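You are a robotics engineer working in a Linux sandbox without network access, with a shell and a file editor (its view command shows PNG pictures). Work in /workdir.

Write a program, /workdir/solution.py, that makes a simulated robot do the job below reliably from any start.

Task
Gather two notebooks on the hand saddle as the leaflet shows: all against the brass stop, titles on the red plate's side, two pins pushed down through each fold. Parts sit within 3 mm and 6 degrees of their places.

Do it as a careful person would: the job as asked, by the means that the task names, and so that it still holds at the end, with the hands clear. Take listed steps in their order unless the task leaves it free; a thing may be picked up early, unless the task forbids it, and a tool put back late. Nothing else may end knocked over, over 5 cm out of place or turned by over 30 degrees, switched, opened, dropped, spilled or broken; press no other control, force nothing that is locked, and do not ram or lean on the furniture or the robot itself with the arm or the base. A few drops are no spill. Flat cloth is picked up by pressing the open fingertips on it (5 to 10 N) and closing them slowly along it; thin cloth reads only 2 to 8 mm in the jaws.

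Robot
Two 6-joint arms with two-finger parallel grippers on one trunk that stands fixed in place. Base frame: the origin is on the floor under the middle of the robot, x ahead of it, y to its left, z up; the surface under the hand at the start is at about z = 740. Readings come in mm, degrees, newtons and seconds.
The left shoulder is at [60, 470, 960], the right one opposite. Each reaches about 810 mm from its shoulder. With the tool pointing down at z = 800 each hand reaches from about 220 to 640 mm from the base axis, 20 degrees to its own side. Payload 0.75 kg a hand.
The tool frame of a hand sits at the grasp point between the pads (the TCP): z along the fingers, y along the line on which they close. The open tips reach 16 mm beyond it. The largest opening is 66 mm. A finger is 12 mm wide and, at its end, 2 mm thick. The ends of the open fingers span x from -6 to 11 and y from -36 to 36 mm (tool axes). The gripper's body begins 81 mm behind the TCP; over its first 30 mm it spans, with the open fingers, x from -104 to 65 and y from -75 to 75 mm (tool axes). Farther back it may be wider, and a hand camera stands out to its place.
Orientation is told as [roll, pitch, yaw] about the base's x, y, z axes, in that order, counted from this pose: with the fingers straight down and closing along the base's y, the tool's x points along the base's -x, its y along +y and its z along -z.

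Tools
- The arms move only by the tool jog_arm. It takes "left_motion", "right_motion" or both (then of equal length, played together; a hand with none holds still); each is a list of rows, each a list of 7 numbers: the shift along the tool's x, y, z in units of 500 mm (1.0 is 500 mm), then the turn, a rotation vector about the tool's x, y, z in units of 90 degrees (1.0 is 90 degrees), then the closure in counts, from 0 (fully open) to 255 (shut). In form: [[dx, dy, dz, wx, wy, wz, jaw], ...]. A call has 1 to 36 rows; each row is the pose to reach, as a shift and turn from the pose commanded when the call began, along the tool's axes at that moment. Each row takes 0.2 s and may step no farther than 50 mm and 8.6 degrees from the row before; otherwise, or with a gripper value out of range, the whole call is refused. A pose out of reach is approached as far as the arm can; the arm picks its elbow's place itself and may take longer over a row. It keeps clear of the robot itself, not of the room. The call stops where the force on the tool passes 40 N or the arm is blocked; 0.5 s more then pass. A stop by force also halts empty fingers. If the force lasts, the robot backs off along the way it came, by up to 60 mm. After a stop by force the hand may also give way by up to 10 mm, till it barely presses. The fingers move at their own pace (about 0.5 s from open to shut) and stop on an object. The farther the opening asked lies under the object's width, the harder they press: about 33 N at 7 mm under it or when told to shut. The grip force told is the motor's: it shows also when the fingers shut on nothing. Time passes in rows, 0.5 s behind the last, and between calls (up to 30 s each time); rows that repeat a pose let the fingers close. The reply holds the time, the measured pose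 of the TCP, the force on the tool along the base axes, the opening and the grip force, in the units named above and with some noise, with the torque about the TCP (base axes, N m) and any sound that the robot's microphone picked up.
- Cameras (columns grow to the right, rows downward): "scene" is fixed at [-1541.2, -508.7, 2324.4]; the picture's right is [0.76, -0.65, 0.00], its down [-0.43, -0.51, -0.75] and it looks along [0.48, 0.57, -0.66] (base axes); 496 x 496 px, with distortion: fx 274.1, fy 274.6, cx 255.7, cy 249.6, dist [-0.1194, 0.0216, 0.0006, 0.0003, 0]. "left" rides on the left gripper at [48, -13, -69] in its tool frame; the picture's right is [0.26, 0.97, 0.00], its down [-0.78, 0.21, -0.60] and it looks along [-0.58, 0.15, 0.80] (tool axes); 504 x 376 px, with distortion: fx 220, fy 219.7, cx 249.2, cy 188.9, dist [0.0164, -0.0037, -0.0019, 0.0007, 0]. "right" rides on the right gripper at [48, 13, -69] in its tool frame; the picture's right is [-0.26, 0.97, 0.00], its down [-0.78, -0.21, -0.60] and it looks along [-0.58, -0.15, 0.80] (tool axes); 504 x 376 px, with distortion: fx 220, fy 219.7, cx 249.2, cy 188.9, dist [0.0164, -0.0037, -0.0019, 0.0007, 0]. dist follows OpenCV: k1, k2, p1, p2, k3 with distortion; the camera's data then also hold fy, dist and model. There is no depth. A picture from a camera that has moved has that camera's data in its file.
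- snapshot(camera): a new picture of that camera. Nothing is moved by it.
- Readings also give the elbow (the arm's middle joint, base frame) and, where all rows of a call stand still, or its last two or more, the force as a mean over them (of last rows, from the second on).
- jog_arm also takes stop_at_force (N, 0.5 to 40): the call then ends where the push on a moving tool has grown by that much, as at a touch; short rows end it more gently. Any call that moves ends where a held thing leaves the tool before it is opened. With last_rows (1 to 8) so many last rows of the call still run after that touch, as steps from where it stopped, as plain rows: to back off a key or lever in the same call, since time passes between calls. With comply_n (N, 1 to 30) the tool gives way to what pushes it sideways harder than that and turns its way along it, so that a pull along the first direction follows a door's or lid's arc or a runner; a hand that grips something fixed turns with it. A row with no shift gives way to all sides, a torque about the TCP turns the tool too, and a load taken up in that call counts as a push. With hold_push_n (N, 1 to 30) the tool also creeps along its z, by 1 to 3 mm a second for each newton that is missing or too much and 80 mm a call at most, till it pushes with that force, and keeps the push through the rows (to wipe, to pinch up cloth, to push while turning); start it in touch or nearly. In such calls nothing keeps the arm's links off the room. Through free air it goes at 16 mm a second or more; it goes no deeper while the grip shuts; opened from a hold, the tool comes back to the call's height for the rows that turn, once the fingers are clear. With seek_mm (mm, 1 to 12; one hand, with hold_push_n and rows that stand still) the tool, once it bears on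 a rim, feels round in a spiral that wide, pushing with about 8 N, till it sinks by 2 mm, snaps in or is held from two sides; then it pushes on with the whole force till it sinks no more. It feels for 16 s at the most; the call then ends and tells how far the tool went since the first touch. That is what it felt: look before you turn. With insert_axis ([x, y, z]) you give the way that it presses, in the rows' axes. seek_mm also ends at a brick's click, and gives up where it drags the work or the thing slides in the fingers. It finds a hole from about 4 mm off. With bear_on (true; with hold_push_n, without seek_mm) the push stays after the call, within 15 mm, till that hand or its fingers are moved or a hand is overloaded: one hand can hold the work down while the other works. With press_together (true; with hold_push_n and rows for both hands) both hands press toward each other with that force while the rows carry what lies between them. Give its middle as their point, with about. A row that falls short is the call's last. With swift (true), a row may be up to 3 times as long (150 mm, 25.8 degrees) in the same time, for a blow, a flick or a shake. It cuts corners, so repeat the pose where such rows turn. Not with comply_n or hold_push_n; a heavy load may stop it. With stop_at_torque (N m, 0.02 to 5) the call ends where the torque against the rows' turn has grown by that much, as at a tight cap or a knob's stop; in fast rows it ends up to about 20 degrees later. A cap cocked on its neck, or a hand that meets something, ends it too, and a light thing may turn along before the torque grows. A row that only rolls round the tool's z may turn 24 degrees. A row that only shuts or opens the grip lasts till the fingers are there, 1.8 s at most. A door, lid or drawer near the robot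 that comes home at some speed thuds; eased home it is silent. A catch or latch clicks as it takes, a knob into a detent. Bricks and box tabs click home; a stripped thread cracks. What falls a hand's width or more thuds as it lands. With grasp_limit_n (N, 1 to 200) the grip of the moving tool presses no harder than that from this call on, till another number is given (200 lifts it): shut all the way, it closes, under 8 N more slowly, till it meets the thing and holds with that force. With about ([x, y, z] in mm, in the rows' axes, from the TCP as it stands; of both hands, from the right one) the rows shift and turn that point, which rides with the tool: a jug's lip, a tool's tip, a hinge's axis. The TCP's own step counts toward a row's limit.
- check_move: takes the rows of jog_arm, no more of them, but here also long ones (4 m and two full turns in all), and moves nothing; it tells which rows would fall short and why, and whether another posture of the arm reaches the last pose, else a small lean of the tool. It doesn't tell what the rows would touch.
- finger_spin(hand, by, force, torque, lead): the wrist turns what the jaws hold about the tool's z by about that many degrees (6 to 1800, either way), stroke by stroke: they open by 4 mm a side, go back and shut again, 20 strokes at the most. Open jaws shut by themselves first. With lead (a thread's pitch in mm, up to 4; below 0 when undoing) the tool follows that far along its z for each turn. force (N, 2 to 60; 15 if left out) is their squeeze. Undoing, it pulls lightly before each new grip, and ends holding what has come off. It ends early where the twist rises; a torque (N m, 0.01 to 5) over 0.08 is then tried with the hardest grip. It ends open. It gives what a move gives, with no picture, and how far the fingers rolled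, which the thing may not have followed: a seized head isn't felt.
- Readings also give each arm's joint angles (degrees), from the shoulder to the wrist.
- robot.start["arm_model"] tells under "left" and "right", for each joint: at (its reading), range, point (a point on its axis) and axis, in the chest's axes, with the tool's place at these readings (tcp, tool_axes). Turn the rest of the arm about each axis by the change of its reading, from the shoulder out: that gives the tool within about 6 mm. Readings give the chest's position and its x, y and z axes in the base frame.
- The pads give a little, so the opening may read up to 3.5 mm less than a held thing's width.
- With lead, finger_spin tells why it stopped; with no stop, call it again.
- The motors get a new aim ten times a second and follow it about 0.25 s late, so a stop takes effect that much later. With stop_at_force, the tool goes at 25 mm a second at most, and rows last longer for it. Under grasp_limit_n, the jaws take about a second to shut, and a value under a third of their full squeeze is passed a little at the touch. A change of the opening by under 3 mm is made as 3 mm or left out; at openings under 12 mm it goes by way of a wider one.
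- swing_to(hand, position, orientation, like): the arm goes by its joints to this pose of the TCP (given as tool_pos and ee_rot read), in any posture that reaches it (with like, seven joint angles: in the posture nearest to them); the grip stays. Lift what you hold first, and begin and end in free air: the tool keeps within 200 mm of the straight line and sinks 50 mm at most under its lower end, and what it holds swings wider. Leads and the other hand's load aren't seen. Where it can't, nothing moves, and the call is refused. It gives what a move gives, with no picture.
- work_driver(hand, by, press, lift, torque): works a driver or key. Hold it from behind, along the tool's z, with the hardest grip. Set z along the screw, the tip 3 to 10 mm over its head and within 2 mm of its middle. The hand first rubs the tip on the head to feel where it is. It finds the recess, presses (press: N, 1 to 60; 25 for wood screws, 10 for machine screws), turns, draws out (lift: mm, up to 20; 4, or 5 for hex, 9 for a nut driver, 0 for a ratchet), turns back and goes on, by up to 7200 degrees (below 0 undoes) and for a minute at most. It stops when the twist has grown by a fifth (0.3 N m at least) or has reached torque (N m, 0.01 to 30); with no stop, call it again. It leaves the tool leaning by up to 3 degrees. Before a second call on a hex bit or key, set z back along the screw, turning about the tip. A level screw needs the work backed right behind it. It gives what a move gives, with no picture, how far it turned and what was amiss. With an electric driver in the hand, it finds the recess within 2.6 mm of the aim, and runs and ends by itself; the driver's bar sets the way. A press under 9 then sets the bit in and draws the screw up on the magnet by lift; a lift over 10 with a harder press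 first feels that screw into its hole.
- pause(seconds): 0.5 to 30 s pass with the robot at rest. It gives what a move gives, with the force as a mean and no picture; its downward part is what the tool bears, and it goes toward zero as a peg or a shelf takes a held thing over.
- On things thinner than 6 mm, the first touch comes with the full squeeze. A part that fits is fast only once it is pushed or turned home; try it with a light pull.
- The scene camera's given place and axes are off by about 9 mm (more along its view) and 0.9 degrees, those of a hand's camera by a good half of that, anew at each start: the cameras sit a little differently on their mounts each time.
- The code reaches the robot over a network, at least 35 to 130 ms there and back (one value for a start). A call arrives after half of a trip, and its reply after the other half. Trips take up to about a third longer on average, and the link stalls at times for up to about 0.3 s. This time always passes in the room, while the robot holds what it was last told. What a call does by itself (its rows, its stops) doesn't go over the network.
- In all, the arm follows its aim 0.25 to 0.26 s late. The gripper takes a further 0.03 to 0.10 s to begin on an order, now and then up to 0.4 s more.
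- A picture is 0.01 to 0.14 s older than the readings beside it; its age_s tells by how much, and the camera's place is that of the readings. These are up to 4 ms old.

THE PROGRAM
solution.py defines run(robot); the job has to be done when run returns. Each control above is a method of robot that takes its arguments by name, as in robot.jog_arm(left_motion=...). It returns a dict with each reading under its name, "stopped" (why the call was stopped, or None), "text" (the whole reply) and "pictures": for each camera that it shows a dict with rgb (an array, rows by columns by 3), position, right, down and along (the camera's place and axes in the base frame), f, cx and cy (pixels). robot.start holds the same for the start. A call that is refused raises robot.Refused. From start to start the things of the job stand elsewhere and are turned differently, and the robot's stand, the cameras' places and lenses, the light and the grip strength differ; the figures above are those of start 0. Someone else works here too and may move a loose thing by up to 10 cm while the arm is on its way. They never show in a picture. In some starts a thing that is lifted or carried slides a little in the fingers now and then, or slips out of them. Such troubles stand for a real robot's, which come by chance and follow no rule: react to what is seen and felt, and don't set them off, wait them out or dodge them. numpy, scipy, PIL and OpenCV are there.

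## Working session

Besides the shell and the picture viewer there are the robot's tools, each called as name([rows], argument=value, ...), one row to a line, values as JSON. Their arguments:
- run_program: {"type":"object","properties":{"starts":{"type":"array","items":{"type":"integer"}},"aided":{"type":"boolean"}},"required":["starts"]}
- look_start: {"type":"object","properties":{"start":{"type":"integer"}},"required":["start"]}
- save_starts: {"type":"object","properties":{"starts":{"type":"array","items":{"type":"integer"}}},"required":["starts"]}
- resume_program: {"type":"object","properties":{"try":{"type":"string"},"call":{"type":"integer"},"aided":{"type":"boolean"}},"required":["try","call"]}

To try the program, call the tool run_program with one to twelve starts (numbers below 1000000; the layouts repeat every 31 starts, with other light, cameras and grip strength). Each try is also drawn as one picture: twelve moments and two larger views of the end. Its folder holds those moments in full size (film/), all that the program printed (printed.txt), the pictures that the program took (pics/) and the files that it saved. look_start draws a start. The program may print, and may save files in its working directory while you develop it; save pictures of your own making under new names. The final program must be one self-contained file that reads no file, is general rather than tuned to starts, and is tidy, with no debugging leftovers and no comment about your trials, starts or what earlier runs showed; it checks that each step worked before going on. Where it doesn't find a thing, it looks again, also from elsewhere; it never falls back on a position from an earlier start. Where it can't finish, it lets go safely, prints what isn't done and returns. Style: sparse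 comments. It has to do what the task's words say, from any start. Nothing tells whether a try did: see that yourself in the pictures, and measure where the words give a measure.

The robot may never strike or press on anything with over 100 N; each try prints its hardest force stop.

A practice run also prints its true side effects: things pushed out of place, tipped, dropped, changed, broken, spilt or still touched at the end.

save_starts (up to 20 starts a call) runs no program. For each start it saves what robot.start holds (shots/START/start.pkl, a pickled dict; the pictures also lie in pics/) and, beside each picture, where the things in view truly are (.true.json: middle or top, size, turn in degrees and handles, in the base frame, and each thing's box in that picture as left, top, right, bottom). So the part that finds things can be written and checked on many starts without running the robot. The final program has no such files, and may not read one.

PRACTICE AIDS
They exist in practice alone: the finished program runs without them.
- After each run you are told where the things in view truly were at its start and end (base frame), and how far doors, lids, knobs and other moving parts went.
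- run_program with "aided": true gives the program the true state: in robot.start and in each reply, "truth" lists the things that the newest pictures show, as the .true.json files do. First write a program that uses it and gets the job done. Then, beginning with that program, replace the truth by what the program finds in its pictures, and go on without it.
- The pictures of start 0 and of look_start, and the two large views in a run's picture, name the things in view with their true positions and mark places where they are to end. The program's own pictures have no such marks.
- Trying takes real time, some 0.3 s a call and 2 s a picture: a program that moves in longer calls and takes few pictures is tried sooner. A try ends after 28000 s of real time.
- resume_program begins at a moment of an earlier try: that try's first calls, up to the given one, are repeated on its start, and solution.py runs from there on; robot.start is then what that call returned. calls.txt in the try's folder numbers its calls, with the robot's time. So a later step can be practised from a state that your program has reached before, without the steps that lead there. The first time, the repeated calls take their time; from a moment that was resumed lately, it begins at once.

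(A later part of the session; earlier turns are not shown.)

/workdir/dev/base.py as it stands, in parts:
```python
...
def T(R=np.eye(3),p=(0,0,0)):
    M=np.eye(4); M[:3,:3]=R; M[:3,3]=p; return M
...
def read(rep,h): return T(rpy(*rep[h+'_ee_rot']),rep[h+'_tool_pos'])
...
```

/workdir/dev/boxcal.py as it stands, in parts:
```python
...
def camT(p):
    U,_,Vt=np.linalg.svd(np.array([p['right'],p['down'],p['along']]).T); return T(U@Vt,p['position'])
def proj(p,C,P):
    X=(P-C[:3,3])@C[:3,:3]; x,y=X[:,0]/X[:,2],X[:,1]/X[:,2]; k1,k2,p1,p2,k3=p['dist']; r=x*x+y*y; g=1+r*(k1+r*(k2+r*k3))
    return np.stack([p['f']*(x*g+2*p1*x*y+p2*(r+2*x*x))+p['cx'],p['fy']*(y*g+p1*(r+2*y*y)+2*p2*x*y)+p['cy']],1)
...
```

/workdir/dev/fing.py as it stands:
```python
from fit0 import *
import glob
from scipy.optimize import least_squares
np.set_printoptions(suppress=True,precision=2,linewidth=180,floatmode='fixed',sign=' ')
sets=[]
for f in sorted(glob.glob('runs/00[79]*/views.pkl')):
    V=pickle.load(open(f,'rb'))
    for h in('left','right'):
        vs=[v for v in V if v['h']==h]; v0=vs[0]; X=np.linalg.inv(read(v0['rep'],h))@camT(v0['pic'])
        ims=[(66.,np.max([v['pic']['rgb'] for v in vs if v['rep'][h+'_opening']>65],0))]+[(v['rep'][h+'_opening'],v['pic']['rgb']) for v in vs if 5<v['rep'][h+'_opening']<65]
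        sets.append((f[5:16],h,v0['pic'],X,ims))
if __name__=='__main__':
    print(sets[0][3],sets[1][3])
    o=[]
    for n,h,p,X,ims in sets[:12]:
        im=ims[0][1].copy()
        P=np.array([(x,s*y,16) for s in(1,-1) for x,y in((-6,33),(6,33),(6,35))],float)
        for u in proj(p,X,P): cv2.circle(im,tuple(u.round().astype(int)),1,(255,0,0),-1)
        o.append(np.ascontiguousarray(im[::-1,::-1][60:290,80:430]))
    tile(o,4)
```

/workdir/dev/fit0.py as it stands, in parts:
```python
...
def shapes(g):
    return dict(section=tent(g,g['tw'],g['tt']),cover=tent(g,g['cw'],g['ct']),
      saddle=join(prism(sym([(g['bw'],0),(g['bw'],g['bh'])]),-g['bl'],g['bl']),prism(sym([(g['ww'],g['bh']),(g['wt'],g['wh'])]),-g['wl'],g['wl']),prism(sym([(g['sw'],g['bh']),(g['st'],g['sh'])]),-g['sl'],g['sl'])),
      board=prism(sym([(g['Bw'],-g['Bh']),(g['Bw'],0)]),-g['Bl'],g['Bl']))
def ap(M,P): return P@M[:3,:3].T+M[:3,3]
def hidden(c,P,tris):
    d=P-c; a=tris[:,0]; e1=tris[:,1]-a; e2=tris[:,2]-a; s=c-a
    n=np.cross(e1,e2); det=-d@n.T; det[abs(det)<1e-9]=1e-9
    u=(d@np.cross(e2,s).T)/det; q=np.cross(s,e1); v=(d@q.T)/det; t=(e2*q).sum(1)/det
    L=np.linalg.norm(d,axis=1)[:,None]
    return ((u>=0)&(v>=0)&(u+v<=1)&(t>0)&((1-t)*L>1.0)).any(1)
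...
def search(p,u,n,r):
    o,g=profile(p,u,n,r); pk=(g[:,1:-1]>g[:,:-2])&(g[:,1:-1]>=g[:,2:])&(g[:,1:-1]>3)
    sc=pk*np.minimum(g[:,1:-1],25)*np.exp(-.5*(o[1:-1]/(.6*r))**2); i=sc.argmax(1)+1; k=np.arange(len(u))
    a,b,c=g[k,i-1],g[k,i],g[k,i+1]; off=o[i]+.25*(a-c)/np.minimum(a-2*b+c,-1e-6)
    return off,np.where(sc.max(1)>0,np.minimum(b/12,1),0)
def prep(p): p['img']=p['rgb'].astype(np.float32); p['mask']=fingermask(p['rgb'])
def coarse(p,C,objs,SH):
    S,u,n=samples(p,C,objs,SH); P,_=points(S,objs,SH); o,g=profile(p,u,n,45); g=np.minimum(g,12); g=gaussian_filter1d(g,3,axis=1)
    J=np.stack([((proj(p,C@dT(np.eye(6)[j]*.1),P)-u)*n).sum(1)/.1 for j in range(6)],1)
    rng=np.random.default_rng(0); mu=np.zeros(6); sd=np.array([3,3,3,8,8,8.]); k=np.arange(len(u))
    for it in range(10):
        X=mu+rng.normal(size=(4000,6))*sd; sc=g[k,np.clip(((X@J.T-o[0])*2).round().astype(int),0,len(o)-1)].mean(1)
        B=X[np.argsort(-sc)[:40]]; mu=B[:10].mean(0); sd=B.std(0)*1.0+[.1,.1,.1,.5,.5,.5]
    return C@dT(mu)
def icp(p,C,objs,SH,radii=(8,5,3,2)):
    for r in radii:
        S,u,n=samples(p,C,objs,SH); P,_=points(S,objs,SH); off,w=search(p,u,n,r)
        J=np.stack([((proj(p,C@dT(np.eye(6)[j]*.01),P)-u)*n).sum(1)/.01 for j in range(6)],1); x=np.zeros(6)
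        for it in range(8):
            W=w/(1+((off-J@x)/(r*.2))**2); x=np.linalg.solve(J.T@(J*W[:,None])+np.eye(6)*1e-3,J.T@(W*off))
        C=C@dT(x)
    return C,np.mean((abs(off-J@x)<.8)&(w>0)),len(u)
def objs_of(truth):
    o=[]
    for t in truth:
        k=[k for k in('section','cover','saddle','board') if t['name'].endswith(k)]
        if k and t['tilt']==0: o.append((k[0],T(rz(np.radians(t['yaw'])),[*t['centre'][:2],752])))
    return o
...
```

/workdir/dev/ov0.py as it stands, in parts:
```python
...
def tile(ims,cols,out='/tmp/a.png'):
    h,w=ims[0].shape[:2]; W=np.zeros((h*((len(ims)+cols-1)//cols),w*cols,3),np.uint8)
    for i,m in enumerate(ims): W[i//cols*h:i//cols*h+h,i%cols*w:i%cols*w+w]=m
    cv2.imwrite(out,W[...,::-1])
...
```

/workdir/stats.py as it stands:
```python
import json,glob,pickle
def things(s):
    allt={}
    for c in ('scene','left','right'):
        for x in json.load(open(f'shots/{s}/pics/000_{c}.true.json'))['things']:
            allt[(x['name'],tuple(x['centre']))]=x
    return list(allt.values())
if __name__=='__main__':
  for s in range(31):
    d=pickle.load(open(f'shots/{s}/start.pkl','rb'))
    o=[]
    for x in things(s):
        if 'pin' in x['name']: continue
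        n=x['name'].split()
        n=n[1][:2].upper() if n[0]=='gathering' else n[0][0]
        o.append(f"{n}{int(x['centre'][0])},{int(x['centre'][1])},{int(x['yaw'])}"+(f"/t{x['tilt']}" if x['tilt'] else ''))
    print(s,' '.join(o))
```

View /tmp/a.png

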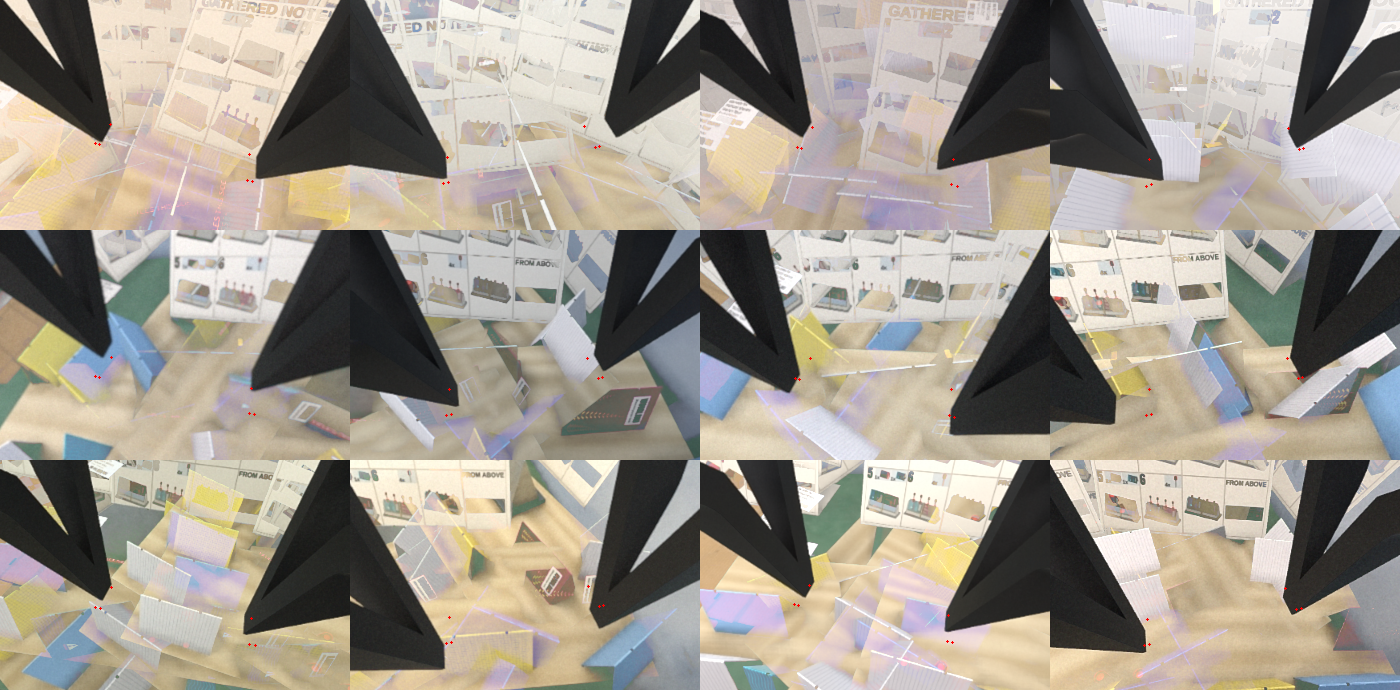

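```bash
cd /workdir; cat > dev/fing2.py <<'E'
from fing import *
Xs={h:np.mean([s[3] for s in sets if s[1]==h],0) for h in('left','right')}; print(Xs['left'][:3],Xs['right'][:3])
def lines(g,op):
    # outline of each finger near its tip, with the direction to the dark side
    kb,yb,kf,yf,th,w,go=g; P=[];D=[];I=[]
    for s in(1,-1):
        y=op/2+go
        for a,b,n in(((-w,y,16),(-w-kb*35,y+yb*35,-19),10),((-w,y,16),(w,y,16),5),((w,y+th,16),(w+kf*25,y+th+yf*25,-9),10)):
            a=np.array(a)*[1,s,1];b=np.array(b)*[1,s,1]
            for t in np.linspace(.15,.85 if n==5 else 1,n): P.append(a+t*(b-a)); D.append((b-a)/np.linalg.norm(b-a)); I.append((0,s*(y+2),2))
    return np.array(P),np.array(D),np.array(I)
def geo(p,C,g,op):
    P,D,I=lines(g,op); u=proj(p,C,P); d=proj(p,C,P+D*.3)-u; n=np.c_[-d[:,1],d[:,0]]; n/=np.linalg.norm(n,axis=1)[:,None]
    return u,n*np.sign(((u-proj(p,C,I))*n).sum(1))[:,None]
def look(im,u): return im[np.clip(u[...,1].round().astype(int),0,375),np.clip(u[...,0].round().astype(int),0,503)]
g=np.array([.2,0,.25,.45,2,6,0]); mounts=[]
for name,h,p,X,ims in sets:
    X=Xs[h]; im=cv2.GaussianBlur(np.clip(ims[0][1].max(2),50,110).astype(np.float32),(0,0),1.5); rng=np.random.default_rng(0); mu=np.zeros(3); sd=np.full(3,8.)
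    P,D,I=lines(g,66); u,n=geo(p,X,g,66)
    for it in range(6):
        S=mu+rng.normal(size=(1500,3))*sd; U=proj(p,X,(P[None]-S[:,None]).reshape(-1,3)).reshape(1500,-1,2)
        sc=(look(im,U+3*n)-look(im,U-3*n)).mean(1); B=S[np.argsort(-sc)[:20]]; mu=B[:5].mean(0); sd=B.std(0)+.3
    mounts.append(np.r_[0,0,0,mu])
M=np.array(mounts)
cam=lambda h,m:T(Rot.from_rotvec(m[:3],degrees=True).as_matrix()@Xs[h][:3,:3],Xs[h][:3,3]+m[3:])
for r in(8,6,4,3,2,2):
    data=[]
    for (name,h,p,X,ims),m in zip(sets,M):
        for op,im in ims:
            if op<35: continue
            u,n=geo(p,cam(h,m),g,op); off,w=search(dict(img=np.clip(im.astype(np.float32),0,255)),u,n,r); data.append((u+off[:,None]*n,n,w))
    def f(x):
        g=x[:7]; M=x[7:].reshape(-1,6); o=[]; k=0
        for (name,h,p,X,ims),m in zip(sets,M):
            for op,im in ims:
                if op<35: continue
                t,n,w=data[k]; k+=1; o.append(((proj(p,cam(h,m),lines(g,op)[0])-t)*n).sum(1)*w)
        return np.r_[np.concatenate(o),(M[:,:3]*.5).ravel(),(M[:,3:]*.03).ravel()]
    R=least_squares(f,np.r_[g,M.ravel()],loss='cauchy',f_scale=r*.2,max_nfev=4); g=R.x[:7]; M=R.x[7:].reshape(-1,6)
print(g,np.median(abs(R.fun))); print(M.mean(0),M.std(0)); print(M[:4])
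pickle.dump((g,M,Xs),open('/tmp/fing.pkl','wb'))
E
time python3 dev/fing2.py
```

```text
[[  0.26  -0.78  -0.58  47.27]
 [  0.97   0.21   0.15 -12.61]
 [ -0.00  -0.60   0.80 -69.16]] [[ -0.26  -0.78  -0.58  47.60]
 [  0.97  -0.21  -0.15  12.95]
 [  0.00  -0.60   0.80 -70.51]]
[ 0.39  0.16  0.12  0.55  2.74  7.41 -0.86] 0.7455632773354537
[ 0.00 -0.26  0.02 -1.70  0.01  6.54] [ 0.20  0.13  0.28  5.43  2.82  5.43]
[[ 0.13 -0.45  0.33 -0.48  1.97 11.33]
 [-0.26 -0.44 -0.30 -5.31  1.08 20.68]
 [ 0.17 -0.33  0.20  6.38 -3.48  2.72]
 [-0.19 -0.37 -0.30  2.62  2.69 -0.14]]
real	0m9.999s
user	0m10.823s
sys	0m0.063s
```

```bash
cd /workdir; cat >> dev/fing2.py <<'E'
o=[]
for (name,h,p,X,ims),m in list(zip(sets,M))[:2]:
  for op,im in ims[:1]+ims[-2:]:
    im=cv2.resize((255*(im/255.)**.5).astype(np.uint8),None,fx=2,fy=2,interpolation=cv2.INTER_CUBIC)
    for u in proj(p,cam(h,m),lines(g,op)[0]): cv2.circle(im,tuple((u*2+.5).round().astype(int)),1,(255,0,0),-1)
    o.append(np.ascontiguousarray(im[::-1,::-1][120:520,240:800])); print(op)
tile(o,3)
E
python3 dev/fing2.py | tail -6
```

```text
66.0
40.0
19.1
66.0
40.0
19.1
```

View /tmp/a.png

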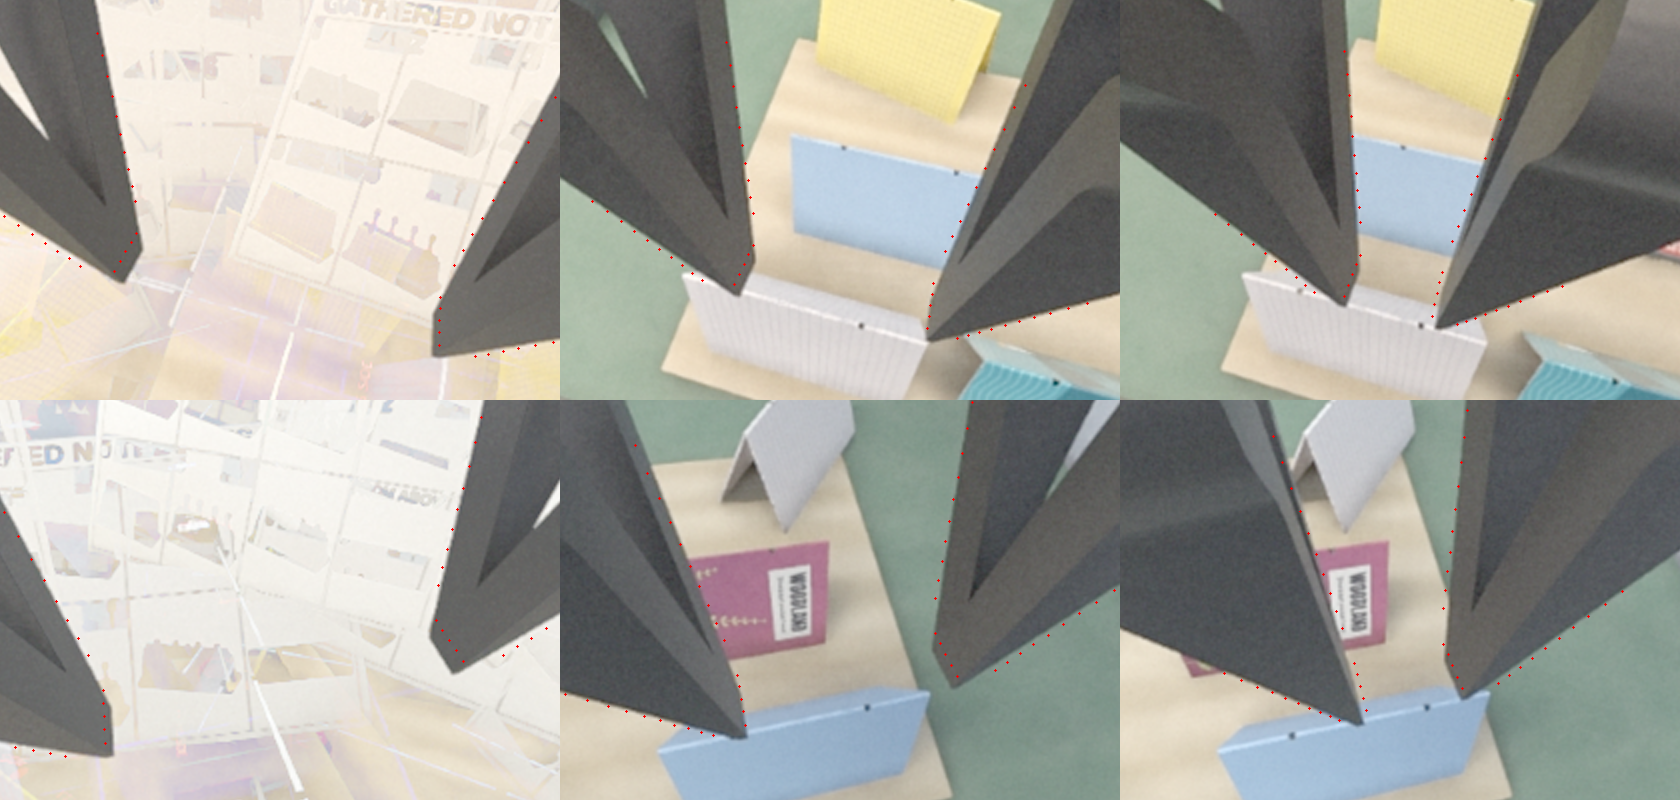

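```bash
cd /workdir; python3 - <<'E'
s=open('dev/fing2.py').read()
s=s.replace("for r in(8,6,4,3,2,2):","for r in(14,14,12,10,8,6,4,3,2,2):").replace("max_nfev=4)","max_nfev=12,x_scale='jac')")
s=s.replace("search(dict(img=np.clip(im.astype(np.float32),0,255)),u,n,r)","search(dict(img=np.clip(im.astype(np.float32),55,255 if r<5 else 110)),u,n,r)")
s=s.replace("np.r_[np.concatenate(o),","np.r_[np.concatenate(o),M[:,3:].mean(0)*.1,")
s=s.replace("g=np.array([.2,0,.25,.45,2,6,0])","g=np.array([.3,0,.25,.45,2,6,0])")
open('dev/fing2.py','w').write(s)
E
python3 dev/fing2.py | sed -n 6,12p
```

```text
[ 0.37  0.10  0.20  0.43  2.33  4.86 -0.19] 0.06828257839151314
[-0.18 -0.03 -0.04 -1.83 -0.82  0.81] [ 0.23  0.34  0.21  5.64  3.35  6.30]
[[-0.24 -0.12  0.01  0.34  1.15  3.81]
 [-0.08 -0.01  0.09 -4.79  1.86 13.62]
 [-0.17  0.12 -0.14  7.31 -4.72 -5.73]
 [-0.52  0.16 -0.37  3.35  2.44 -8.46]]
66.0
```

View /tmp/a.png

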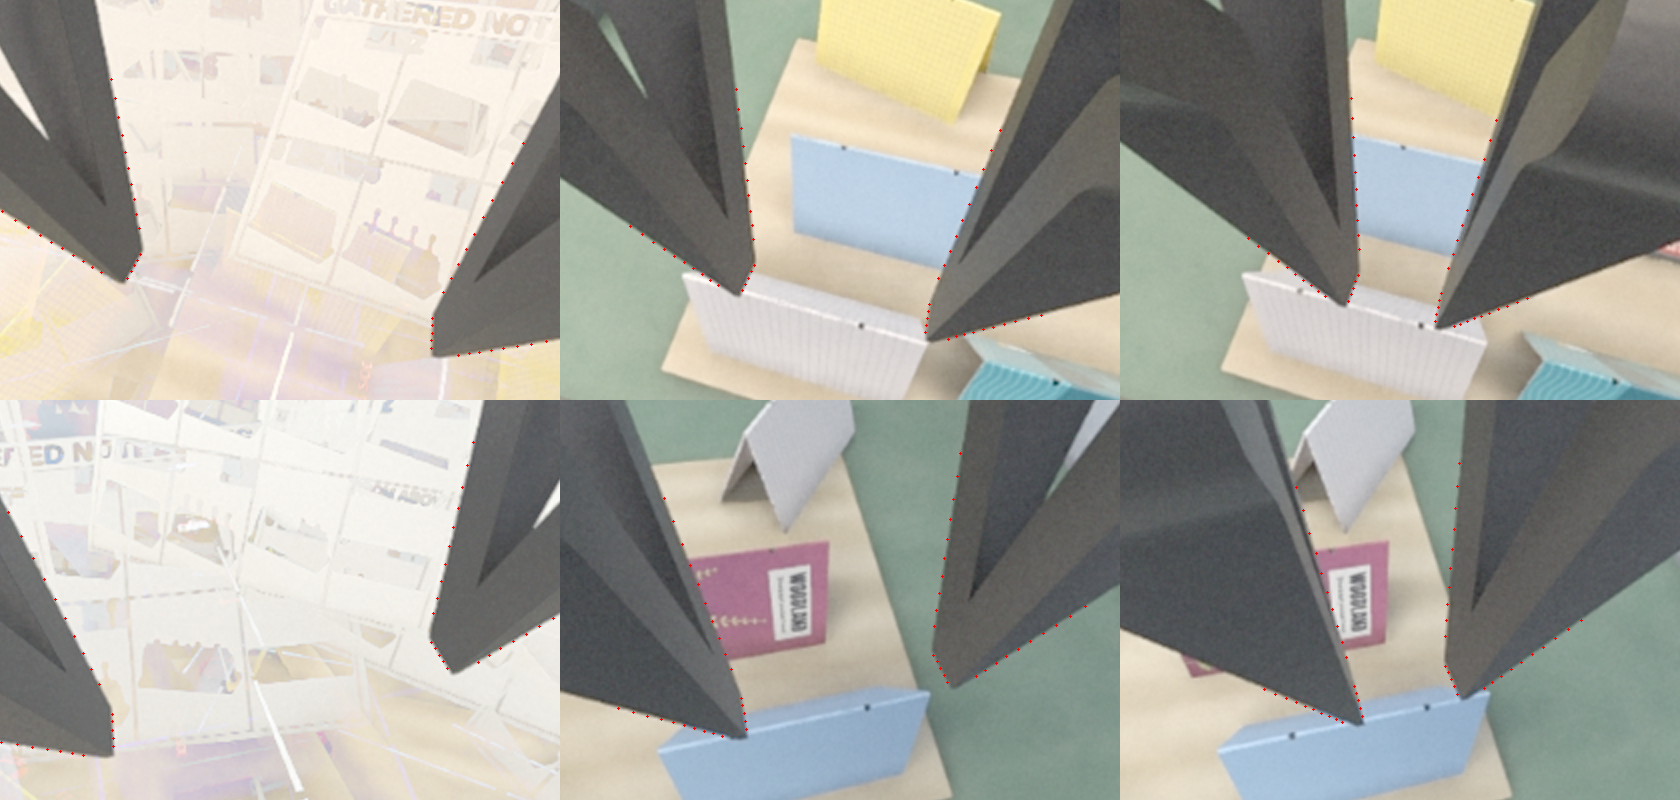

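```bash
cd /workdir
cat > dev/col.py <<'E'
from ba0 import *
import glob
from stats import things
_,_,G=pickle.load(open('/tmp/v1.pkl','rb')); SH=shapes(G)
allv=[]
for f in sorted(glob.glob('runs/009*/views.pkl')):
    s=int(f.split('start')[1].split('/')[0]); th=things(s); objs=objs_of(th)
    names=[t['name'].split()[0] if 'folded' in t['name'] else t['name'].split()[1] for t in th if t['tilt']==0]
    for v in pickle.load(open(f,'rb')):
        if v['rep'][v['h']+'_opening']<65 or v['cmd'][1,3]in(400,-400): continue
        p=v['pic']; prep(p); v['C'],q,n=icp(p,coarse(p,camT(p),objs,SH),objs,SH); del p['img']
        allv.append((s,v,objs,names,q))
pickle.dump(allv,open('/tmp/surv.pkl','wb'))
print(np.array([a[4]*100 for a in allv]).astype(int))
tile([cv2.resize(np.ascontiguousarray(a[1]['pic']['rgb'][::-1,::-1]),None,fx=.75,fy=.75,interpolation=cv2.INTER_AREA) for a in allv[40:48]+allv[16:24]],4)
E
python3 dev/col.py
```

```text
[ 74  85  79  79  93  91  83  85  80  91  89  92  96  92  92  93  74  86  78  77  76  89  83  69  91  90  89  89  93  96  90  91  92  85  83  81  94  93  94  90  78  82  78  83
  88  87  79  78  86  91  88  85  88  88  82  77  75  74  75  74  91  84  89  71]
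```

View /tmp/a.png

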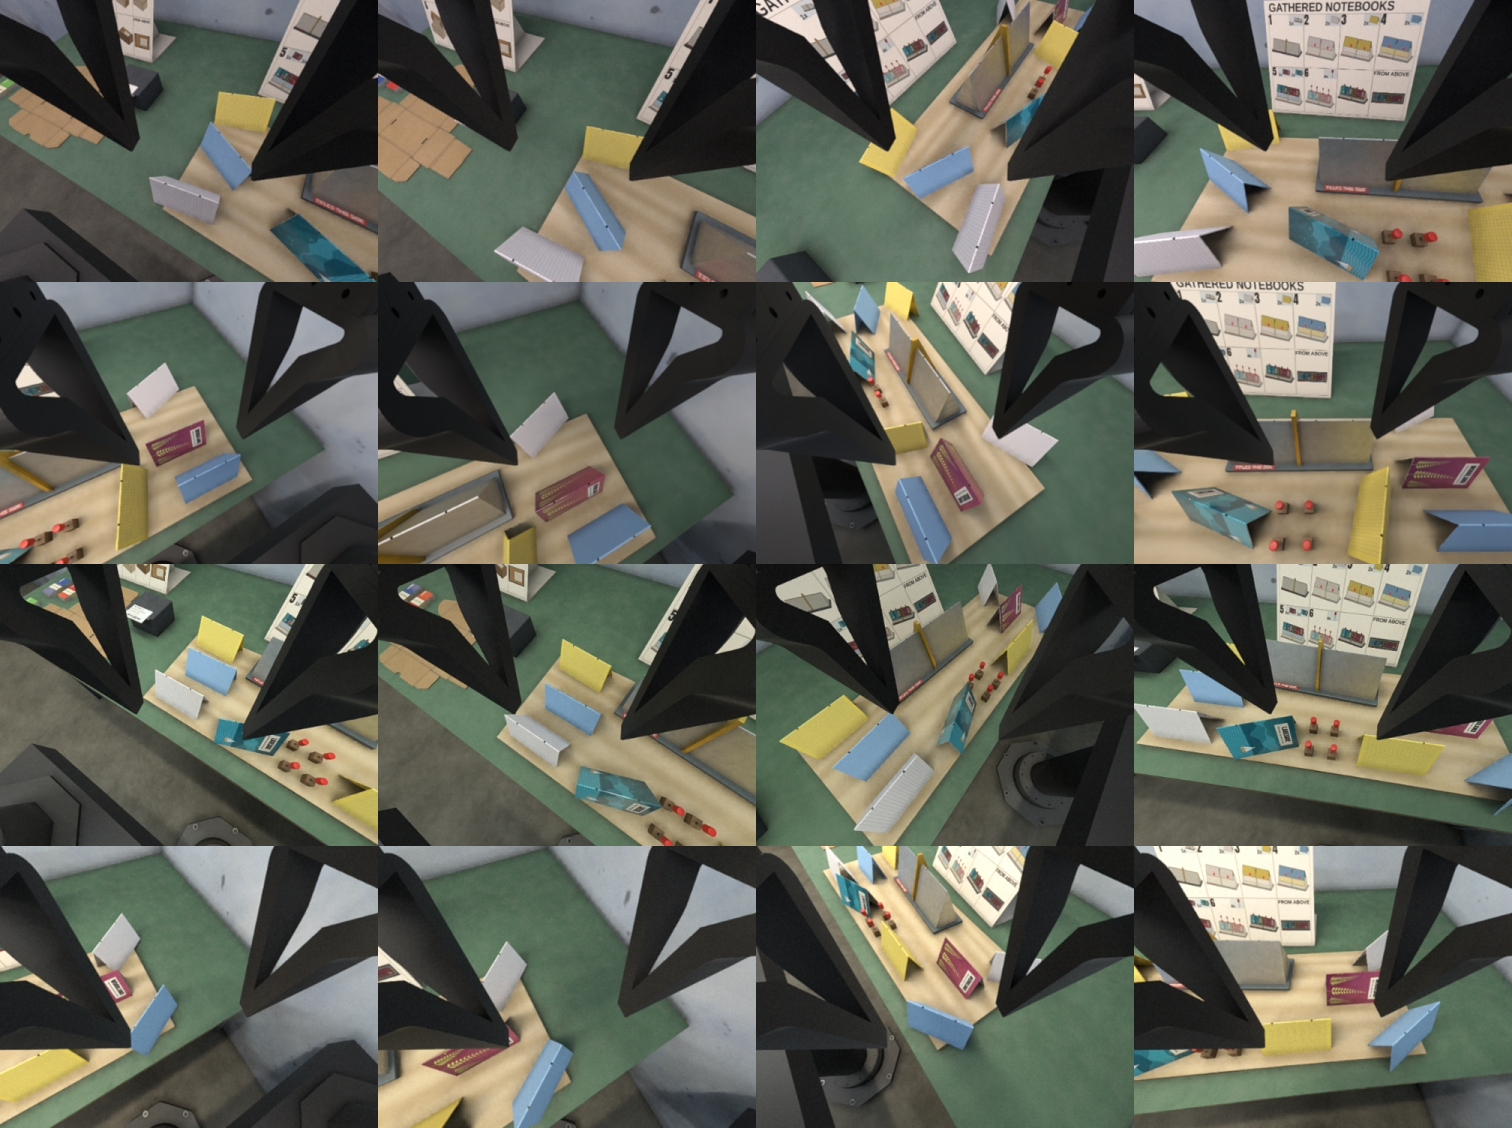

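```bash
cd /workdir; cat > dev/col2.py <<'E'
from ba0 import *
_,_,G=pickle.load(open('/tmp/v1.pkl','rb')); SH=shapes(G)
allv=pickle.load(open('/tmp/surv.pkl','rb')); rng=np.random.default_rng(0)
def surf(k,n):
    a,b=rng.uniform(-1,1,(2,n))
    if k=='board': return np.c_[a*410,b*150,0*a]
    if k=='table': return np.c_[a*480,np.sign(b)*(180+abs(b)*10),0*a-12]
    if k=='steel': z=abs(b)*90; return np.c_[np.sign(a)*(15+abs(a)*135),np.sign(b)*(3.5+z*.364+.3),117-z]
    if k=='brass': z=abs(b)*110; return np.c_[a*1.5,np.sign(b)*(7.3+(z+5)*.346+.4),139-z]
    if k=='plate': return np.c_[-120+a*20,-48+b*2,0*a+13.5]
    z=abs(b)*72+6; return np.c_[a*63,np.sign(b)*(1.2+z*.364+.5),86-z]
D={}
for vi,(s,v,objs,names,q) in enumerate(allv):
    p=v['pic'];C=v['C']; tris=np.concatenate([ap(M,SH[k][4]) for k,M in objs]); im=cv2.GaussianBlur(p['rgb'].astype(np.float32),(0,0),1); o={}
    for (k,M),n in zip(objs,names):
        for kk,nn in ({'board':[('board','wood'),('table','table')],'saddle':[('steel',)*2,('brass',)*2,('plate',)*2]}.get(k,[('t',n)])):
            P=ap(M,surf(kk,400 if kk!='plate' else 30)); X=(P-C[:3,3])@C[:3,:3]; P=P[(X[:,2]>30)&(abs(X[:,0])<1.2*X[:,2])&(abs(X[:,1])<X[:,2])]
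            if not len(P): continue
            u=proj(p,C,P).round().astype(int); ok=(u[:,0]>3)&(u[:,0]<500)&(u[:,1]>3)&(u[:,1]<372)&~hidden(C[:3,3],P,tris); u=u[ok]; u=u[~p['mask'][u[:,1],u[:,0]]]
            o.setdefault(nn,[]).append(im[u[:,1],u[:,0]])
    w=np.median(np.concatenate(o['wood']),0)
    for n,c in o.items():
        c=np.concatenate(c)
        if len(c)>10: D.setdefault(n,[]).append((c,w))
f=lambda c:np.stack([np.log((c[...,0]+8)/(c[...,1]+8)),np.log((c[...,2]+8)/(c[...,1]+8)),np.log(c.max(-1)+8)],-1)*100
for n,L in D.items():
    A=np.concatenate([f(c) for c,w in L]); B=np.concatenate([f(c)-f(w) for c,w in L]); q=(3,15,50,85,97)
    print(f'{n:7s}','abs',*[np.percentile(A[:,j],q).astype(int) for j in range(2)],'rel',*[np.percentile(B[:,j],q).astype(int) for j in range(3)])
print('wood medians',np.percentile([f(w) for c,w in D['wood']],(0,50,100),axis=0))
# holes
for V,objs in pickle.load(open('/tmp/v2.pkl','rb'))[:1]:
  for k,zs,L in(('saddle',121.5,150),('section',85,66)):
    acc=[]
    for v in V:
        p=v['pic'];C=v['C']; tris=np.concatenate([ap(M,SH[kk][4]) for kk,M in objs])
        for kk,M in objs:
            if kk!=k: continue
            x=np.arange(-L,L,.25); P=ap(M,np.c_[x,0*x,0*x+zs]); X=(P-C[:3,3])@C[:3,:3]; u=proj(p,C,P).astype(np.float32)
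            ok=(X[:,2]>30)&(abs(X[:,0])<X[:,2])&(abs(X[:,1])<.8*X[:,2])&(np.linalg.norm(X,axis=1)<260)&(abs(ap(np.linalg.inv(M),C[:3,3])[0]-x)<120)
            g=cv2.remap(p['img'].max(2),u[None,:,0],u[None,:,1],cv2.INTER_CUBIC)[0]; ok[ok]=~p['mask'][u[ok,1].astype(int).clip(0,375),u[ok,0].astype(int).clip(0,503)]
            d=np.minimum(np.roll(g,20),np.roll(g,-20))-g
            for i in range(22,len(x)-22):
                if ok[i-20:i+20].all() and d[i]>40 and d[i]==d[i-20:i+20].max(): acc.append(x[i])
    print(k,np.sort(np.abs(acc)))
E
python3 dev/col2.py
```

```text
steel   abs [-4  0  6  9 13] [-27 -21 -13  -5   0] rel [-14  -8  -3   0   2] [-7  0  6 14 19] [-59 -46 -34 -25 -16]
plate   abs [ 22  26  31  38  46] [-10  -9  -4   0   0] rel [ 14  17  21  28  37] [ 11  12  14  15  19] [-12  -6   0   8  17]
white   abs [-6 -1  2  4  8] [-7 -5  0  3  8] rel [-14 -10  -8  -5  -3] [ 12  16  20  23  26] [-30 -11   2  11  19]
yellow  abs [  2   5   9  12  14] [-67 -63 -58 -49 -41] rel [-5 -2  0  0  2] [-44 -41 -37 -30 -20] [-27 -16   0  11  25]
blue    abs [-29 -25 -20 -15  -3] [  0  11  17  21  27] rel [-37 -34 -31 -27 -14] [ 22  32  37  42  44] [-52 -25 -10   5  11]
teal    abs [-78 -57 -21  -1   4] [-13  -8   0  10  13] rel [-88 -66 -31 -12  -5] [  7  12  20  29  34] [-71 -50 -28 -13  -2]
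wood    abs [  3   6  10  13  17] [-29 -24 -20 -13  -6] rel [-6 -1  0  1  5] [-7 -2  0  2 12] [-65 -18   0   9  15]
table   abs [-26 -23 -18 -13   8] [-55 -21 -17 -11   0] rel [-33 -32 -29 -24  -2] [-32   1   3   5  19] [-85 -60 -44 -33  17]
brass   abs [  5  10  19  26  29] [-86 -77 -48 -26 -16] rel [-4  1  8 15 19] [-66 -57 -28  -6   2] [-54 -44 -30 -16  -8]
purple  abs [  3  12  30  55  66] [-26 -16  -3  15  28] rel [-7  2 18 44 54] [-5  3 17 35 49] [-83 -60 -38 -21  -8]
wood medians [[  4.0 -26.2 505.6]
 [ 10.8 -21.1 528.3]
 [ 16.4 -10.0 550.1]]
saddle [   3.8   38.8   38.8   39.0   39.5   40.0   40.2  108.0  108.2  108.8  109.0  109.0  109.0  109.2  109.2  109.2]
section [ 34.5  34.5  34.8  34.8  34.8  34.8  34.8  34.8  35.0  35.0  35.0  35.0  35.2  35.2  35.2  35.5  35.5  35.5  35.8  36.0]
```

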